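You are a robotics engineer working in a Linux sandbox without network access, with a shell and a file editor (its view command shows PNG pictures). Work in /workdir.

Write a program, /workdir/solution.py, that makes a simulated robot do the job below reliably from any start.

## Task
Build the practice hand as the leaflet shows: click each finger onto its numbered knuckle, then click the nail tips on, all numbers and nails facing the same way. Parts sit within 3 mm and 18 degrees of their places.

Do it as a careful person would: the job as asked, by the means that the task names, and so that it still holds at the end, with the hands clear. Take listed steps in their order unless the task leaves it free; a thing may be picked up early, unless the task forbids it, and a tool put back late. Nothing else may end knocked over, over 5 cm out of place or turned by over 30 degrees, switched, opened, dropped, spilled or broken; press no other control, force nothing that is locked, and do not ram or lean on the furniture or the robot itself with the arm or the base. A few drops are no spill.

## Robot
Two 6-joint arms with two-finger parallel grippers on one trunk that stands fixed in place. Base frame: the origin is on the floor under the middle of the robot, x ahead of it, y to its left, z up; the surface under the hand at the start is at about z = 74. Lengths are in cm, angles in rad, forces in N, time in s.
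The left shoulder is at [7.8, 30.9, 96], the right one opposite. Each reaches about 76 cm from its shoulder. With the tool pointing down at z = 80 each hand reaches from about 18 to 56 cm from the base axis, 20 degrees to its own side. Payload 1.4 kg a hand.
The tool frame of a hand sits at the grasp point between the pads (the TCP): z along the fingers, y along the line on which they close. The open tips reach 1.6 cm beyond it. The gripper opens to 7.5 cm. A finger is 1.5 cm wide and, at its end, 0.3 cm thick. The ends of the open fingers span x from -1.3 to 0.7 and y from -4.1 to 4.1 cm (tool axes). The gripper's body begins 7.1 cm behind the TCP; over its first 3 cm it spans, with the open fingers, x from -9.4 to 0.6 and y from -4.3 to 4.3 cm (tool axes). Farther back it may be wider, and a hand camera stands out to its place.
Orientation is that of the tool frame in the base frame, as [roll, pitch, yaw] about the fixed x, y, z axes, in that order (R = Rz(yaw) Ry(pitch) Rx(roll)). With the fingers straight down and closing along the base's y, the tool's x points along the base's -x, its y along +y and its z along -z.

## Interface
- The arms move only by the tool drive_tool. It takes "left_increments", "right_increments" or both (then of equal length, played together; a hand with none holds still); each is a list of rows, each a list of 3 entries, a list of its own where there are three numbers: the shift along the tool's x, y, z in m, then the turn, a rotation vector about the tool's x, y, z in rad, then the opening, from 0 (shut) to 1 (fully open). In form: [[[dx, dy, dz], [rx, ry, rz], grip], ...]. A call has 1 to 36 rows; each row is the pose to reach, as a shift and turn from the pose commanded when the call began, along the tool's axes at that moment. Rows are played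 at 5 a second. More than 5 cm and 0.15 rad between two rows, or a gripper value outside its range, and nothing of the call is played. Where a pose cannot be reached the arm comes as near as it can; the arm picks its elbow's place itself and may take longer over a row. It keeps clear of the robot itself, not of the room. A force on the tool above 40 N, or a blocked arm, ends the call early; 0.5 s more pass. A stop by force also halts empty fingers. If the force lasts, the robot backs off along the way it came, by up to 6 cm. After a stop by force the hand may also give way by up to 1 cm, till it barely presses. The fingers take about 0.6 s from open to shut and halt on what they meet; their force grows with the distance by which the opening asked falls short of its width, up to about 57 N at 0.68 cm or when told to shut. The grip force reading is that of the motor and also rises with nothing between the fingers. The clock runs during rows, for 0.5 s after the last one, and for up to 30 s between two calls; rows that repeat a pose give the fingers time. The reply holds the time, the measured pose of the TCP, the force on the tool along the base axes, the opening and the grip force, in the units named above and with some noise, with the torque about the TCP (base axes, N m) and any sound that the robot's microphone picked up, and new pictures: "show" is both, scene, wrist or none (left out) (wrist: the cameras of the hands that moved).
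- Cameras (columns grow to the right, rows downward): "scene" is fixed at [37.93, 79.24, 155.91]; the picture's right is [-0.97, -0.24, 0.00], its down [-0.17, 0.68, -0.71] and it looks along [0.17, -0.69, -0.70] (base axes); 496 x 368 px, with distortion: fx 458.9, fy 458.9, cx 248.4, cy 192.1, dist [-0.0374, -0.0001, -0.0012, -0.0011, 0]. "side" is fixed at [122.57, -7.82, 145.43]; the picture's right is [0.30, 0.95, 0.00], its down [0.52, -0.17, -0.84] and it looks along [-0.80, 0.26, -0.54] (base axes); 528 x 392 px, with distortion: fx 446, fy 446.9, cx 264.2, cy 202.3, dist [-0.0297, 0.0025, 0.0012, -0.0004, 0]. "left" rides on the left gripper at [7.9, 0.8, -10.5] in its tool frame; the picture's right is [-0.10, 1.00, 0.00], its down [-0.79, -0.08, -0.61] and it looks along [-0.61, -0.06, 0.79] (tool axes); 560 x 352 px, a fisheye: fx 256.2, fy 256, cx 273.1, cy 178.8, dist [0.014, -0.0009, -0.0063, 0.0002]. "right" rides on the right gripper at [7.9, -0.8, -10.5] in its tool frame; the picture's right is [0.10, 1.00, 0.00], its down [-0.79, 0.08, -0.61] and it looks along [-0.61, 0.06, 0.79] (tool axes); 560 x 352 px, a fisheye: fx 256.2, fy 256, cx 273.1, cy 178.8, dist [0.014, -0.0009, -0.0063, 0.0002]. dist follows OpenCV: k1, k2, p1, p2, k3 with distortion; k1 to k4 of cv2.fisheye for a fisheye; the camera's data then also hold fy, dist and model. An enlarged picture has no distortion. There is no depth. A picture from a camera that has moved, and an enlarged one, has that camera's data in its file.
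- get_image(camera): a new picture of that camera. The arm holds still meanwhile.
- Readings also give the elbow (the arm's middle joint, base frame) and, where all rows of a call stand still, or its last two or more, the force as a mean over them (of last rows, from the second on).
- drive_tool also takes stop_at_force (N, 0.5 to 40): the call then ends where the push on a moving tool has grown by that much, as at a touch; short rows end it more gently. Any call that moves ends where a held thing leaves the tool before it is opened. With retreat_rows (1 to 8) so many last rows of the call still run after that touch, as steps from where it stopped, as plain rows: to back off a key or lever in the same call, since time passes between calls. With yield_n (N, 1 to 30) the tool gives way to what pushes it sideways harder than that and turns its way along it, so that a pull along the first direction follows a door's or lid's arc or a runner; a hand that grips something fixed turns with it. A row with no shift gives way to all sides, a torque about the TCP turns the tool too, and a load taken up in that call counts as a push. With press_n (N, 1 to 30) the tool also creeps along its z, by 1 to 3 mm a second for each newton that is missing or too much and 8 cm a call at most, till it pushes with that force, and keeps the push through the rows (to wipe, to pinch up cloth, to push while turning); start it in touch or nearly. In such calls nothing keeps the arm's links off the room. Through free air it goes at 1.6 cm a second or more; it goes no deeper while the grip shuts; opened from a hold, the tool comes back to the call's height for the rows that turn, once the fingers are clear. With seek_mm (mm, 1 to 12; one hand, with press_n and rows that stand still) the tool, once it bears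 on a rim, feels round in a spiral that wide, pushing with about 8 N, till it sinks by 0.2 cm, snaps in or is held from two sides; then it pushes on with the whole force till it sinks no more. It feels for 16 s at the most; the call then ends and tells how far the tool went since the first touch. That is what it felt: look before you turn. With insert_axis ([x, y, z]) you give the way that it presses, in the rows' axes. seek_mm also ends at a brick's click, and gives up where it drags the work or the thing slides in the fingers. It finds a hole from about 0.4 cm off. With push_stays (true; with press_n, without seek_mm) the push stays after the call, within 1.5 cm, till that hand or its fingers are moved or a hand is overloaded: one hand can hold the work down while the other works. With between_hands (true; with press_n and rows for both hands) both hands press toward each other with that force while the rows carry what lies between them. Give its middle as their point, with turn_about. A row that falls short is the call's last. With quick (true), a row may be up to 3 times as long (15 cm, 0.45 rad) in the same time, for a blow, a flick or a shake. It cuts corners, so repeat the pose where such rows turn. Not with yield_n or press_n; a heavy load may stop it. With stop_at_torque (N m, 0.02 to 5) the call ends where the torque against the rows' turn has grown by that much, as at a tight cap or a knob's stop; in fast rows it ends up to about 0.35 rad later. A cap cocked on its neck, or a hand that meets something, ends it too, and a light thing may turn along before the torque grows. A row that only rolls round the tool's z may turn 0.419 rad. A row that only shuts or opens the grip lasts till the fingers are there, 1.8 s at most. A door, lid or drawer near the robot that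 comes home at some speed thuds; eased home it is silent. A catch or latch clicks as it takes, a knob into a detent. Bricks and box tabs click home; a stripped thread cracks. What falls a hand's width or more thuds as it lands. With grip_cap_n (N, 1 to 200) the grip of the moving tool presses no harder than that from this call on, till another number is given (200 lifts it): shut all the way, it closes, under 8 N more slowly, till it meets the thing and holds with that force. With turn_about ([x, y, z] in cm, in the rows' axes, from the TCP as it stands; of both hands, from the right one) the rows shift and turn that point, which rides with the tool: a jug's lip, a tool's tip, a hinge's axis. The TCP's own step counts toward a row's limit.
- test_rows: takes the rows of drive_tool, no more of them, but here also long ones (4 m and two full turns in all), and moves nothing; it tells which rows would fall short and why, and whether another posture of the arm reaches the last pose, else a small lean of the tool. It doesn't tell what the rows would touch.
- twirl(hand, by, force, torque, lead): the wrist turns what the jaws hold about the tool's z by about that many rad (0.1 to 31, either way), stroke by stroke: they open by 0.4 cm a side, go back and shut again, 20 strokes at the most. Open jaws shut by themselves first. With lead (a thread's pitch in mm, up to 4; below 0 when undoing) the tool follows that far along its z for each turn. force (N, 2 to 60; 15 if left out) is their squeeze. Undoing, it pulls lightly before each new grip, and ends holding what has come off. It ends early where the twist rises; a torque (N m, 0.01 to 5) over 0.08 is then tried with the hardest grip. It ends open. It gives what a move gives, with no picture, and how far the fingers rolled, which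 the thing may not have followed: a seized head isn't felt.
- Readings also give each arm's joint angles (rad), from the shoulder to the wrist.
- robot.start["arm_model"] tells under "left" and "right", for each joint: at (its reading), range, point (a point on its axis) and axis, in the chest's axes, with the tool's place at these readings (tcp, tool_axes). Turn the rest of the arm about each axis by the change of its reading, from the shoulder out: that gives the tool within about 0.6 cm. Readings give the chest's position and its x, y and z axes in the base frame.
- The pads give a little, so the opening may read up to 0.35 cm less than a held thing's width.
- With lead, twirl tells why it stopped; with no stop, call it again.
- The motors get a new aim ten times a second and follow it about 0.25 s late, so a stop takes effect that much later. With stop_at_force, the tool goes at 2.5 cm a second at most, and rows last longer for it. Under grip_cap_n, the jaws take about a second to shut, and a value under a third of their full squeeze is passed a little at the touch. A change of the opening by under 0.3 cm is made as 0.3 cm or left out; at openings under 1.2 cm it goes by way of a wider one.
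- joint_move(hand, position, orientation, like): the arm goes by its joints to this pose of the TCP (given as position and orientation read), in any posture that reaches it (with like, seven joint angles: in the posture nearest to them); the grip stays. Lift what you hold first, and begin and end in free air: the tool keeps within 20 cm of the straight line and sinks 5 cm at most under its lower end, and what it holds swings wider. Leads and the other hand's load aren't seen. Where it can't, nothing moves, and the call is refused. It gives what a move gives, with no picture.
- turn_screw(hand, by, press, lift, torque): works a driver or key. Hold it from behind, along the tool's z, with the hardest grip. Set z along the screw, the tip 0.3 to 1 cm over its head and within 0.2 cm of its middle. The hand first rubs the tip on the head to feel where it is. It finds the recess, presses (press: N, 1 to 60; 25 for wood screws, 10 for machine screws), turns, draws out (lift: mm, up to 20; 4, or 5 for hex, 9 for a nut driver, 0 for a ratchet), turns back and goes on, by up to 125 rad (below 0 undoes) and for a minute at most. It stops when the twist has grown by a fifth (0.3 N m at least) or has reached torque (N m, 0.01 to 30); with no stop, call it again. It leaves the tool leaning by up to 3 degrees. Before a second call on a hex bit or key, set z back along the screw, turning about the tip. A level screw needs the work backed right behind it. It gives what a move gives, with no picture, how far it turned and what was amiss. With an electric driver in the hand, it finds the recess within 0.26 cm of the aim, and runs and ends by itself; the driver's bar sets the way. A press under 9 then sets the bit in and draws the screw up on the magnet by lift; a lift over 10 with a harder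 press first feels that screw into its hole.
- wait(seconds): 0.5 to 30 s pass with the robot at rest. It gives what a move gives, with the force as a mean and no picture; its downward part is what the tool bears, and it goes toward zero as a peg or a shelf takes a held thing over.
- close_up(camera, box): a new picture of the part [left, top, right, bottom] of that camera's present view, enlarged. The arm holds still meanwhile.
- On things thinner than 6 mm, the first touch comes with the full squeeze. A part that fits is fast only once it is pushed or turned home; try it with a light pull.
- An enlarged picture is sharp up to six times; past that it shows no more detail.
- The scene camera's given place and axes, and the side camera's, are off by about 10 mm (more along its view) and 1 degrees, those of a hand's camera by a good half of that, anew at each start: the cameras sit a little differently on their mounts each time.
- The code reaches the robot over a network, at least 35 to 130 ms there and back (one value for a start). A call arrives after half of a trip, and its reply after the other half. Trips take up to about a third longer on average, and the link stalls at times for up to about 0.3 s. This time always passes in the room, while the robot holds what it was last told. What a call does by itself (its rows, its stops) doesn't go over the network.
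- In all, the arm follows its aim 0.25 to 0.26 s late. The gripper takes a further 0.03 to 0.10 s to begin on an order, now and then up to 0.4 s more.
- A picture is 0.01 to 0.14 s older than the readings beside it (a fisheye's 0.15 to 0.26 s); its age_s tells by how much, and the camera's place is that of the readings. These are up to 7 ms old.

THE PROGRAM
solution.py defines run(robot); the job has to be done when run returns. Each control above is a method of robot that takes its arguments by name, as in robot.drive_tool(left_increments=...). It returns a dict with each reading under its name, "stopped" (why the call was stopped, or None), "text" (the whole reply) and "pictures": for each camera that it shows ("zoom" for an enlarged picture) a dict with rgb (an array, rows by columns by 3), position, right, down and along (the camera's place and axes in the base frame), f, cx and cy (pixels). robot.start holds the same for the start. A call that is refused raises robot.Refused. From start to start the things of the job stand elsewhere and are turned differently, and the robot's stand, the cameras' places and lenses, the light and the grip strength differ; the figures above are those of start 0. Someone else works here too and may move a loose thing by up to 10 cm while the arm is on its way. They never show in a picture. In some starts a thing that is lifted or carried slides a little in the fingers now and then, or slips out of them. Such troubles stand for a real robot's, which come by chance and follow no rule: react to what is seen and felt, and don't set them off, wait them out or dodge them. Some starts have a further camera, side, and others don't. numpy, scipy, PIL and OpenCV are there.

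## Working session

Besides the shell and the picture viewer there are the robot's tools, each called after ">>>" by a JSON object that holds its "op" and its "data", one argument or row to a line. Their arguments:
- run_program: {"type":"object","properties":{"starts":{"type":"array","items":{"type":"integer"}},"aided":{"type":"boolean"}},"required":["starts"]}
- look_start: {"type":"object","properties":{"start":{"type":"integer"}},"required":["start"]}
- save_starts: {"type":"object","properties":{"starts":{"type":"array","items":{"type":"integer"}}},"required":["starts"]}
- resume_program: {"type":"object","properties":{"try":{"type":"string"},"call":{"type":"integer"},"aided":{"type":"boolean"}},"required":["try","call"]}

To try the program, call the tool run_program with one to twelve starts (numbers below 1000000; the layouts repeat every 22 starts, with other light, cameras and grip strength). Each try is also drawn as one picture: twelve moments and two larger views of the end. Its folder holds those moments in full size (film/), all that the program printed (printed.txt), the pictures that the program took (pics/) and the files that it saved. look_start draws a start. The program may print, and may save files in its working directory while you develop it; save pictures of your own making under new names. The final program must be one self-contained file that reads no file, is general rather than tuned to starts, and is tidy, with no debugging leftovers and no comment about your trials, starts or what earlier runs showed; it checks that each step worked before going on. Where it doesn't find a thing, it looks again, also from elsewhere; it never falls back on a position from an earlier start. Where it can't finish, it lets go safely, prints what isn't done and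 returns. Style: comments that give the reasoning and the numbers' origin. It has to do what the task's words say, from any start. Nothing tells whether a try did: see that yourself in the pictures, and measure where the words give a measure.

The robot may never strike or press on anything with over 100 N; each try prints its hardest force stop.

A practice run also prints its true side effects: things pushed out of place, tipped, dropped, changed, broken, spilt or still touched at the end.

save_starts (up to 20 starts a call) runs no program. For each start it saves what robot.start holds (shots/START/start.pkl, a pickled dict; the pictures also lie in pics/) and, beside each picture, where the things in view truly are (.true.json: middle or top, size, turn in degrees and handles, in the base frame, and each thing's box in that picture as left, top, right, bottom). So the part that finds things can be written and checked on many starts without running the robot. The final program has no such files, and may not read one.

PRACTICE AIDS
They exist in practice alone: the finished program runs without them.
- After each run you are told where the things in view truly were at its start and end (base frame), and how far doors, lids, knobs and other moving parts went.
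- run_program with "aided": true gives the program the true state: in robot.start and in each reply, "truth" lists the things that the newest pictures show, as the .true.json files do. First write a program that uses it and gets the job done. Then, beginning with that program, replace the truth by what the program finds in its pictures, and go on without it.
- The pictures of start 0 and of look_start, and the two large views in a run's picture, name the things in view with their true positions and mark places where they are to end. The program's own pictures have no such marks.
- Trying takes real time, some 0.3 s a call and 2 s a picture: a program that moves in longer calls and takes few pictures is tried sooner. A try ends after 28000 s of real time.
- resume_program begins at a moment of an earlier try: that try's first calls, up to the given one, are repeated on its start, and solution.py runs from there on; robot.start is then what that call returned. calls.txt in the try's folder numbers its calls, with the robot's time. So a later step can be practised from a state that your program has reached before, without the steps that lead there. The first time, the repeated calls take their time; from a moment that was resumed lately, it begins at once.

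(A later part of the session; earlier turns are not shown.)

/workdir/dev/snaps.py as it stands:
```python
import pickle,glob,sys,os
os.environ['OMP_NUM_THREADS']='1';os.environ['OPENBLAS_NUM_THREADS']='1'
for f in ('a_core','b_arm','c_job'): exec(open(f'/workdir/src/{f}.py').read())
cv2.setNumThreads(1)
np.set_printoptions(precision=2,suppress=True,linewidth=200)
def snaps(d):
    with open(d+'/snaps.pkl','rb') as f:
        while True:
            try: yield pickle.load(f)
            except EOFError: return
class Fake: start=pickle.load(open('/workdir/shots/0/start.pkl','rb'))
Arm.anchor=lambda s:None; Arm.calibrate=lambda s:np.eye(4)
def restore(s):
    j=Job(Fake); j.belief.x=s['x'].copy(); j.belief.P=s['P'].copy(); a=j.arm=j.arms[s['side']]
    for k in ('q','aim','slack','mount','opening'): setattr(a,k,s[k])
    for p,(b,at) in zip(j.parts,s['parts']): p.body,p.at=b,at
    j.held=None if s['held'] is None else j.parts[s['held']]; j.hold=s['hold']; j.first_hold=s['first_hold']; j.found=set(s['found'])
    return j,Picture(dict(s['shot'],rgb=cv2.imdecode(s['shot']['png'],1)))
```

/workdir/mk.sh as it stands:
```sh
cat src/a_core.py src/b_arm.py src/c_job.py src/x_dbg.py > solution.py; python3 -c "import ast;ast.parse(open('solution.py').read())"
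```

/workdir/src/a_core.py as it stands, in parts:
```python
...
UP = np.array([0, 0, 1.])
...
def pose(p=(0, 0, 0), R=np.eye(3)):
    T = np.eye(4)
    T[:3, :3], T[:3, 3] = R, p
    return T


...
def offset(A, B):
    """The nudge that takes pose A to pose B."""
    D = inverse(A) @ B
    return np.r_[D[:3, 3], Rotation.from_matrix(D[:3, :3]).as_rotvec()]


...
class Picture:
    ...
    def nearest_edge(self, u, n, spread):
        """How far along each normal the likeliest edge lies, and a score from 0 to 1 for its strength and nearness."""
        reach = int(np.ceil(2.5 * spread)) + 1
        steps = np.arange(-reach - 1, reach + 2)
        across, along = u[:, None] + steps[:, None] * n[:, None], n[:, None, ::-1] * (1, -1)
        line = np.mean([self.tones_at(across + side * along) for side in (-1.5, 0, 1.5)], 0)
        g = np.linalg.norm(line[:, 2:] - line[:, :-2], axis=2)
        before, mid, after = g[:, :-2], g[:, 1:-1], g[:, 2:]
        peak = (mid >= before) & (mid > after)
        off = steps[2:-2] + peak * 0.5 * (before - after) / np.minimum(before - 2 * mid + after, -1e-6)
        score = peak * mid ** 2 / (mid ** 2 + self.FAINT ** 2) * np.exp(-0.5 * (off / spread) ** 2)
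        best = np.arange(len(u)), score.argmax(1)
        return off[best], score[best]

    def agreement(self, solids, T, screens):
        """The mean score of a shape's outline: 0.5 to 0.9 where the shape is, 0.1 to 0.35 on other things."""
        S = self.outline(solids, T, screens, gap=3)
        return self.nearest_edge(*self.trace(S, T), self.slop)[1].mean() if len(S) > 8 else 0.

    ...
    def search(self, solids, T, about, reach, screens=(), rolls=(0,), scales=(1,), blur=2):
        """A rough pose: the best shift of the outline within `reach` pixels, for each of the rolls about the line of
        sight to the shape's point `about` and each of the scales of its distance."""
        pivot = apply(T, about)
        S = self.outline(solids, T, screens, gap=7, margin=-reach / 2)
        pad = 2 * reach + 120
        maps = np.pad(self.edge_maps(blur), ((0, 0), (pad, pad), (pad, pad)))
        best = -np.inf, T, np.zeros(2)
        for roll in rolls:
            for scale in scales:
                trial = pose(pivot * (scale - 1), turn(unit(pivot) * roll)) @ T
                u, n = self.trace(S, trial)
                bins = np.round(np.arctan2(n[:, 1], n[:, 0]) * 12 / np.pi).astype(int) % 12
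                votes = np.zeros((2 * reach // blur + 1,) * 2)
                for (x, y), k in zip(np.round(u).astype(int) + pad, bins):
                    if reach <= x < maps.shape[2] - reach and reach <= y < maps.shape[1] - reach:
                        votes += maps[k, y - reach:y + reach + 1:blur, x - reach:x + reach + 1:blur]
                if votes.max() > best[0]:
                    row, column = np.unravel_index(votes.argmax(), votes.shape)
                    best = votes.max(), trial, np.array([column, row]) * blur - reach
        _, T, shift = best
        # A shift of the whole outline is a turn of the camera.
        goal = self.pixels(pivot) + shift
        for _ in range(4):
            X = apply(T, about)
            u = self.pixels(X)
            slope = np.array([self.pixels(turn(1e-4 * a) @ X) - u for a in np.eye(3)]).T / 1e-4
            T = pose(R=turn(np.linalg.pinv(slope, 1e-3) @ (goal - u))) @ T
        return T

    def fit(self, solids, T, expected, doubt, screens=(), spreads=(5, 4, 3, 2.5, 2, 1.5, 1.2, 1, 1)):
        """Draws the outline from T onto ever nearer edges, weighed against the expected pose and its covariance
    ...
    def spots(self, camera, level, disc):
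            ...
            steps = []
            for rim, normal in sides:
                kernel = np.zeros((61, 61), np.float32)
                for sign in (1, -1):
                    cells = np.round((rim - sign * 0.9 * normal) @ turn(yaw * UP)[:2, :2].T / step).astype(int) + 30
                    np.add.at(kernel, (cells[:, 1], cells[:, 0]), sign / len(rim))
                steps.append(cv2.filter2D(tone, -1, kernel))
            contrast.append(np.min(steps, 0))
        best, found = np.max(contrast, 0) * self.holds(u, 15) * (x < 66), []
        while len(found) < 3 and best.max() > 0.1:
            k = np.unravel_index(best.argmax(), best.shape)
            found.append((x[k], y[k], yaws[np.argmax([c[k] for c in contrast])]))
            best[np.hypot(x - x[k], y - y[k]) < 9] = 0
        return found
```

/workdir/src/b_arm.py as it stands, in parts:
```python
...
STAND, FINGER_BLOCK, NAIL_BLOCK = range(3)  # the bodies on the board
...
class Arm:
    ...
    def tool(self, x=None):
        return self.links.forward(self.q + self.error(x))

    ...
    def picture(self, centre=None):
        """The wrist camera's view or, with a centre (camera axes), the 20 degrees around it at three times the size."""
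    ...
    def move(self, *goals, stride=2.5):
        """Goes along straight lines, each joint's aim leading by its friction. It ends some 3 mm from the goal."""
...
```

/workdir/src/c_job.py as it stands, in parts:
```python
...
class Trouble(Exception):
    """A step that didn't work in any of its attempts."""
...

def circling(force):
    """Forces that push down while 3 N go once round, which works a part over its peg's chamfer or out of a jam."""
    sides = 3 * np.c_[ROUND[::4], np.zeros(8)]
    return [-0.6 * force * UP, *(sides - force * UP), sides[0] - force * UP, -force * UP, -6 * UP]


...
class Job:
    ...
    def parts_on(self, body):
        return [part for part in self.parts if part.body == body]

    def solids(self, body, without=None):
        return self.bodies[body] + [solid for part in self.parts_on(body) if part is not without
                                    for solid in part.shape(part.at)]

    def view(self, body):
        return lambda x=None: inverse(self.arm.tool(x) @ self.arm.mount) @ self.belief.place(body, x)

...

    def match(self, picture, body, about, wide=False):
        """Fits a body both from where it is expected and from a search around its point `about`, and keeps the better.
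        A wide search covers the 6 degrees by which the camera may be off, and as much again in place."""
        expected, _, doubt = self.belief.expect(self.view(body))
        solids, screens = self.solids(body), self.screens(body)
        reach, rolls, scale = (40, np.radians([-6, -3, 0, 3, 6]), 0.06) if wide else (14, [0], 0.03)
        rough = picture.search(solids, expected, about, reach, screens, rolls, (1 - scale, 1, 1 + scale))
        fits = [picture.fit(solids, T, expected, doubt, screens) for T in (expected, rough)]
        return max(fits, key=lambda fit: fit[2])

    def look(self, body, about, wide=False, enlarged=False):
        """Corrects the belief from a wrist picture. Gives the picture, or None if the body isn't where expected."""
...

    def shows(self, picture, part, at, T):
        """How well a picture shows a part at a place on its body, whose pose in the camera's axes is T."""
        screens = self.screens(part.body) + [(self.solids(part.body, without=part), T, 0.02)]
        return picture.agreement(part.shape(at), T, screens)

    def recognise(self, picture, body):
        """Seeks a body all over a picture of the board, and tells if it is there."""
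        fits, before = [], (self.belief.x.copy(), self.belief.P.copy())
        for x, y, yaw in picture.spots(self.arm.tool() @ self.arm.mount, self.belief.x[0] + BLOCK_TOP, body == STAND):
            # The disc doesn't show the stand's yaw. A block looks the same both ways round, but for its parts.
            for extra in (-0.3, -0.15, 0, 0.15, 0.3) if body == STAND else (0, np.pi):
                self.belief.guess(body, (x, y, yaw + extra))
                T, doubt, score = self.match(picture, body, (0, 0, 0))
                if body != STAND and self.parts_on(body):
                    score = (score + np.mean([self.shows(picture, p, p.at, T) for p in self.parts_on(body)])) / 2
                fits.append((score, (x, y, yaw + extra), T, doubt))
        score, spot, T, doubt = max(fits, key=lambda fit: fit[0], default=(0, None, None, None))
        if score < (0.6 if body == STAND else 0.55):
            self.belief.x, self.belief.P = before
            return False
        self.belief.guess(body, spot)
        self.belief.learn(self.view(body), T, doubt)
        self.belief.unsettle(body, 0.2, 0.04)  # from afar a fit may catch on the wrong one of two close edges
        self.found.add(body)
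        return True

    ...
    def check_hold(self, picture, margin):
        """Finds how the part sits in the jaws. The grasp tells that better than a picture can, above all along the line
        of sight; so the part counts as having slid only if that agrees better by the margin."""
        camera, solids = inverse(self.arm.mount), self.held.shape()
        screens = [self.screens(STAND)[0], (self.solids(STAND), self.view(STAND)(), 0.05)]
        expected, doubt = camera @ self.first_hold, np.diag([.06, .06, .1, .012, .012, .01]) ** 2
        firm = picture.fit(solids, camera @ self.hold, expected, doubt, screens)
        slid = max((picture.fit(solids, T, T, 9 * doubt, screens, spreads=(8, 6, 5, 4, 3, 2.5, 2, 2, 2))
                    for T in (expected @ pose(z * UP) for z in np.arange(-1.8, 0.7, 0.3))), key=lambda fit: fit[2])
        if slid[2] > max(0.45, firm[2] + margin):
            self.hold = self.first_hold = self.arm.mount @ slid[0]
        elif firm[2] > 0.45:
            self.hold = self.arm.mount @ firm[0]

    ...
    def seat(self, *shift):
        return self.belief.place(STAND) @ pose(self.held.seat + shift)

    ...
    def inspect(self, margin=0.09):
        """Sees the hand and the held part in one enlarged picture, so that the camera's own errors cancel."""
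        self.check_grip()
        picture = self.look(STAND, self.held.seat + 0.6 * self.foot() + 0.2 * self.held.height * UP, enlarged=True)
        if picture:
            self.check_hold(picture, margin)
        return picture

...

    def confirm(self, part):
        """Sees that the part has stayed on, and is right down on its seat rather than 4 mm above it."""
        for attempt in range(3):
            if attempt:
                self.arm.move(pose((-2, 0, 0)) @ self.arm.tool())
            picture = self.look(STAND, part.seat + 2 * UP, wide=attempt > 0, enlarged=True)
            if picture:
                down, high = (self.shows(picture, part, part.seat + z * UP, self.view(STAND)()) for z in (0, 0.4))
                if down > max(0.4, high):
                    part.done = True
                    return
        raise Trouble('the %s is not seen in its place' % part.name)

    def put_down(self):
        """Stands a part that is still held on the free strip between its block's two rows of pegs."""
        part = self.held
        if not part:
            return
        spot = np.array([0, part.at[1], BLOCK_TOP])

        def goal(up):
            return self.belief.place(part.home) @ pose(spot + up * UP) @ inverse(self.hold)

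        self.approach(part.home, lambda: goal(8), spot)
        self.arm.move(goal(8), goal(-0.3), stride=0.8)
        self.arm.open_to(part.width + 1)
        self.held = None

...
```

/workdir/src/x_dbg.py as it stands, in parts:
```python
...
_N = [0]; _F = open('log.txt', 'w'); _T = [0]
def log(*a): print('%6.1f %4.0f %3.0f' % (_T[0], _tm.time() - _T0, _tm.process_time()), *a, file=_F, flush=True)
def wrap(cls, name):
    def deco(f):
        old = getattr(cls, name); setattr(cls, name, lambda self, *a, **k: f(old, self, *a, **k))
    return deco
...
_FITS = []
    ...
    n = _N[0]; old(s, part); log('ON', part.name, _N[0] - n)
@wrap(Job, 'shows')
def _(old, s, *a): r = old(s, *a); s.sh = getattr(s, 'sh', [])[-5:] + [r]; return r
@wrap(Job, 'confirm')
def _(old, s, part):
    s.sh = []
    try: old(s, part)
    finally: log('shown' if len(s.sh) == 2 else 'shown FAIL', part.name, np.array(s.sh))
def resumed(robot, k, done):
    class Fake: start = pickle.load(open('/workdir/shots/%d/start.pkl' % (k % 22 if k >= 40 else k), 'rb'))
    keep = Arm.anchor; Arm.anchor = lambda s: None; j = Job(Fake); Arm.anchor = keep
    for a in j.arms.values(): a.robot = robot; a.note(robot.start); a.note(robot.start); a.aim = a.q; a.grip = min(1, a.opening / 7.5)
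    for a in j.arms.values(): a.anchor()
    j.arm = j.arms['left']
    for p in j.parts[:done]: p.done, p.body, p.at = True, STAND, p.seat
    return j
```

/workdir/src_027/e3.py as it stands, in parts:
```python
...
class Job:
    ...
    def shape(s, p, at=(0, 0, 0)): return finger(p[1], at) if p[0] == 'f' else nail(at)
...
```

View /workdir/pics/a.png

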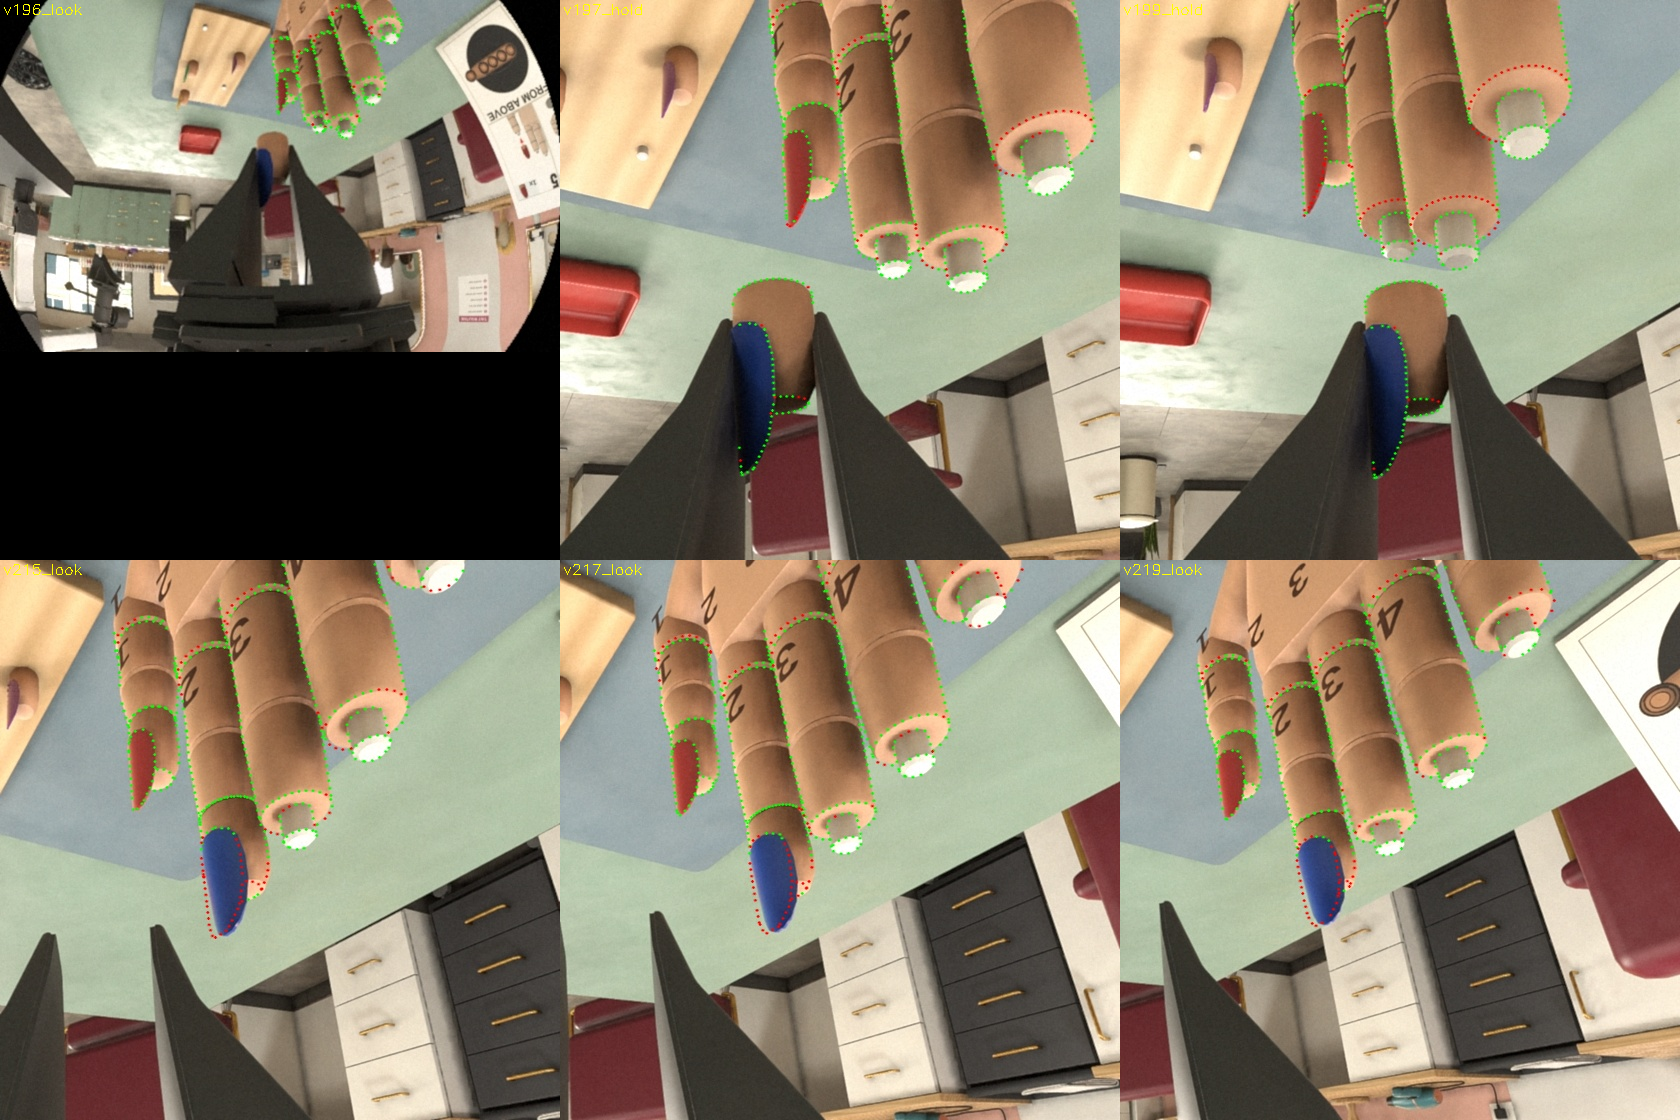

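```bash
cd /workdir && nproc && cat > dev/conf.py <<'E'
exec(open('/workdir/dev/snaps.py').read())
from multiprocessing import Pool
def measure(j,picture,part,dz=0):
    T=j.view(STAND)(); seat=T@pose(part.seat+dz*UP)
    screens=j.screens(STAND)+[(j.solids(STAND,without=part),T,0.02)]
    doubt=np.diag([.06,.06,.15,.04,.04,.08])**2
    seen,_,score=max((picture.fit(part.shape(),S,S,doubt,screens) for S in (seat,seat@pose(0.4*UP))),key=lambda f:f[2])
    off=offset(seat,seen)
    return np.r_[score,off[:3],np.degrees(off[3:])]
def one(d):
    out=[]
    for s in snaps(d):
        if s['kind']!='match' or s['held'] is not None or s['args'][0]!=0 or s['shot'].get('model')=='fisheye': continue
        j,pic=restore(s); on=j.parts_on(STAND)
        if not on: continue
        part=on[-1]; j.arm.picture=lambda c=None:pic
        if not j.look(STAND,part.seat+2*UP,enlarged=True): out.append((d,s['n'],part.name,None,None,None)); continue
        a=measure(j,pic,part); b=measure(j,pic,part,-.45)
        c=measure(j,pic,j.parts[len(on)]) if len(on)<10 else np.zeros(7)
        out.append((d.split('/')[-1],s['n'],part.name,a,b,c))
    return out
if __name__=='__main__':
    R=sum(Pool(4).map(one,sorted(glob.glob('/workdir/runs/02[678]_start*'))),[])
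    pickle.dump(R,open('/workdir/dev/conf.pkl','wb'))
    print('look fails',[r[:3] for r in R if r[3] is None]); R=[r for r in R if r[3] is not None]
    for name in dict.fromkeys(r[2] for r in R):
        A,B,C=(np.array([r[k] for r in R if r[2]==name]) for k in (3,4,5))
        n=lambda X:np.linalg.norm(X[:,1:4],axis=1)
        print('%-16s'%name,len(A),'score min %.2f mean %.2f'%(A[:,0].min(),A[:,0].mean()),'off max %.2f'%n(A).max(),'ang max',abs(A[:,4:]).max(0),'| high: off min %.2f'%n(B).min(),'| absent next: score max %.2f'%C[:,0].max())
E
time python3 dev/conf.py
```

```text
2multiprocessing.pool.RemoteTraceback: 
"""
Traceback (most recent call last):
  File "/workdir/dev/conf.py", line 12, in one
    for s in snaps(d):
             ~~~~~^^^
  File "<string>", line 7, in snaps
FileNotFoundError: [Errno 2] No such file or directory: '/workdir/runs/026_start17/snaps.pkl'
"""

The above exception was the direct cause of the following exception:

Traceback (most recent call last):
  File "/workdir/dev/conf.py", line 23, in <module>
    R=sum(Pool(4).map(one,sorted(glob.glob('/workdir/runs/02[678]_start*'))),[])
          ~~~~~~~~~~~^^^^^^^^^^^^^^^^^^^^^^^^^^^^^^^^^^^^^^^^^^^^^^^^^^^^^^^
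FileNotFoundError: [Errno 2] No such file or directory: '/workdir/runs/026_start17/snaps.pkl'

real	0m37.090s
user	1m9.232s
sys	0m2.428s
```

```bash
cd /workdir && ls runs/02[678]_*/snaps.pkl | wc -l; sed -i "s#sorted(glob.glob('/workdir/runs/02\[678\]_start\*'))#[os.path.dirname(f) for f in sorted(glob.glob('/workdir/runs/02[678]_start*/snaps.pkl'))]#; s/Pool(4)/Pool(2)/" dev/conf.py; time python3 dev/conf.py
```

```text
24
look fails []
thumb            24 score min 0.76 mean 0.82 off max 0.05 ang max [0.25 0.87 0.72] | high: off min 0.44 | absent next: score max 0.44
index finger     24 score min 0.75 mean 0.81 off max 0.02 ang max [0.26 0.39 0.83] | high: off min 0.45 | absent next: score max 0.37
little finger    24 score min 0.71 mean 0.76 off max 0.02 ang max [0.16 0.51 0.52] | high: off min 0.45 | absent next: score max 0.19
middle finger    24 score min 0.76 mean 0.80 off max 0.04 ang max [0.72 0.33 0.86] | high: off min 0.46 | absent next: score max 0.43
ring finger      24 score min 0.75 mean 0.78 off max 0.03 ang max [0.73 0.28 0.63] | high: off min 0.44 | absent next: score max 0.18
red nail tip     24 score min 0.72 mean 0.83 off max 0.10 ang max [2.2  2.01 4.2 ] | high: off min 0.44 | absent next: score max 0.41
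blue nail tip    26 score min 0.73 mean 0.83 off max 0.13 ang max [4.12 2.27 2.25] | high: off min 0.43 | absent next: score max 0.26
purple nail tip  23 score min 0.76 mean 0.81 off max 0.19 ang max [2.68 2.44 2.05] | high: off min 0.46 | absent next: score max 0.46
yellow nail tip  23 score min 0.77 mean 0.83 off max 0.04 ang max [1.44 1.94 1.88] | high: off min 0.45 | absent next: score max 0.19
green nail tip   23 score min 0.83 mean 0.86 off max 0.04 ang max [1.3  2.72 3.32] | high: off min 0.43 | absent next: score max 0.00
real	0m33.603s
user	1m4.040s
sys	0m1.645s
```

```bash
cd /workdir && cp -r src src_028 && python3 - <<'E'
import re
p='src/c_job.py'; s=open(p).read()
a=s.index('    def confirm(self, part):'); b=s.index('    def put_down(self):')
s=s[:a]+'''    def confirm(self, part):
        """Measures that the part has stayed on, within the task's 3 mm and 18 degrees. It may have clicked in a few
        degrees askew; unclicked it would stand 4 mm high, so its outline is fitted from there as well."""
        doubt = np.diag([.06, .06, .15, .04, .04, .08]) ** 2
        for attempt in range(3):
            if attempt:
                self.arm.move(pose((-2, 0, 0)) @ self.arm.tool())
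            picture = self.look(STAND, part.seat + 2 * UP, wide=attempt > 0, enlarged=True)
            if picture:
                T = self.view(STAND)()
                starts, screens = [T @ pose(part.seat + z * UP) for z in (0, 0.4)], self.screens_of(part, T)
                seen, _, score = best([picture.fit(part.shape(), S, S, doubt, screens) for S in starts])
                shift, turned = np.linalg.norm(offset(starts[0], seen).reshape(2, 3), axis=1)
                if score > 0.55 and shift < 0.3 and turned < np.radians(18):
                    part.done = True
                    return
        raise Trouble('the %s is not seen in its place' % part.name)

'''+s[b:]
a=s.index('    def shows(self, picture, part, at, T):'); b=s.index('    def recognise(')
s=s[:a]+s[b:]
s=s.replace('''    def match(self, picture, body, about, wide=False):''','''    def screens_of(self, part, T):
        """What may hide a part on its body, whose pose in the camera's axes is T."""
        return self.screens(part.body) + [(self.solids(part.body, without=part), T, 0.02)]

    def match(self, picture, body, about, wide=False):''')
s=s.replace('''                    score = (score + np.mean([self.shows(picture, p, p.at, T) for p in self.parts_on(body)])) / 2
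''','''                    parts = [picture.agreement(p.shape(p.at), T, self.screens_of(p, T)) for p in self.parts_on(body)]
                    score = (score + np.mean(parts)) / 2
''')
s=s.replace('''        fits = [picture.fit(solids, T, expected, doubt, screens) for T in (expected, rough)]
        return max(fits, key=lambda fit: fit[2])
''','''        return best([picture.fit(solids, T, expected, doubt, screens) for T in (expected, rough)])
''')
s=s.replace('''        slid = max((picture.fit(solids, T, T, 9 * doubt, screens, spreads=(8, 6, 5, 4, 3, 2.5, 2, 2, 2))
                    for T in (expected @ pose(z * UP) for z in np.arange(-1.8, 0.7, 0.3))), key=lambda fit: fit[2])
''','''        slid = best([picture.fit(solids, T, T, 9 * doubt, screens, spreads=(8, 6, 5, 4, 3, 2.5, 2, 2, 2))
                     for T in (expected @ pose(z * UP) for z in np.arange(-1.8, 0.7, 0.3))])
''')
s=s.replace('''def circling(force):''','''def best(fits):
    """The fit that agrees best with its picture."""
    return max(fits, key=lambda fit: fit[2])


def circling(force):''')
open(p,'w').write(s)
p='src/a_core.py'; s=open(p).read()
# avoid shadowing the new helper's name
s=s.replace("best = np.arange(len(u)), score.argmax(1)\n        return off[best], score[best]","chosen = np.arange(len(u)), score.argmax(1)\n        return off[chosen], score[chosen]")
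s=s.replace("best = -np.inf, T, np.zeros(2)","winner = -np.inf, T, np.zeros(2)").replace("if votes.max() > best[0]:","if votes.max() > winner[0]:").replace("best = votes.max(), trial","winner = votes.max(), trial").replace("_, T, shift = best","_, T, shift = winner")
s=s.replace("best, found = np.max(contrast, 0)","merit, found = np.max(contrast, 0)").replace("best.max() > 0.1","merit.max() > 0.1").replace("np.unravel_index(best.argmax(), best.shape)","np.unravel_index(merit.argmax(), merit.shape)").replace("best[np.hypot(","merit[np.hypot(")
open(p,'w').write(s)
p='src/x_dbg.py'; s=open(p).read()
a=s.index("@wrap(Job, 'shows')"); b=s.index('def resumed')
s=s[:a]+'''@wrap(Job, 'confirm')
def _(old, s, part):
    n = _N[0]
    try: old(s, part)
    finally:
        f = best(_FITS[-2:]); d = offset(s.view(STAND)() @ pose(part.seat), f[0])
        log('shown' if _N[0] == n + 1 and part.done else 'shown FAIL', part.name, '%.2f' % f[2], d[:3], np.degrees(d[3:]).round(1))
'''+s[b:]
open(p,'w').write(s)
E
grep -n "best" src/a_core.py src/b_arm.py src/c_job.py; grep -n "shows" src/[abcx]_*.py; sh mk.sh; awk 'length>120' src/a_core.py src/b_arm.py src/c_job.py
cat > dev/t2.py <<'E'
exec(open('/workdir/dev/snaps.py').read())
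for d in ['/workdir/runs/028_start137']:
    for s in snaps(d):
        j,pic=restore(s); j.arm.picture=lambda c=None:pic; j.arm.move=lambda *a,**k:1
        if s['kind']=='recognise': print('rec',j.recognise(pic,s['args'][0]),j.belief.x[:10])
        elif s['args'][0]==0 and not pic.fisheye:
            if s['held'] is None: p=j.parts_on(0)[-1]; j.confirm(p); print(p.name,p.done)
            else: j.inspect()
E
python3 dev/t2.py
```

```text
src/a_core.py:278:        """A rough pose: the best shift of the outline within `reach` pixels, for each of the rolls about the line of
src/c_job.py:56:def best(fits):
src/c_job.py:57:    """The fit that agrees best with its picture."""
src/c_job.py:113:        return best([picture.fit(solids, T, expected, doubt, screens) for T in (expected, rough)])
src/c_job.py:185:        slid = best([picture.fit(solids, T, T, 9 * doubt, screens, spreads=(8, 6, 5, 4, 3, 2.5, 2, 2, 2))
src/c_job.py:400:                seen, _, score = best([picture.fit(part.shape(), S, S, doubt, screens) for S in starts])
rec True [74.44 56.24 27.12 -0.06  0.    0.    0.    0.    0.    0.  ]
rec True [74.63 56.7  26.94 -0.09 54.86 46.03 -0.1   0.    0.    0.  ]
thumb True
index finger True
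little finger True
middle finger True
ring finger True
rec True [74.53 56.6  27.24 -0.05 54.   46.5  -0.07 51.83  7.64 -0.05]
red nail tip True
blue nail tip True
blue nail tip True
blue nail tip True
```

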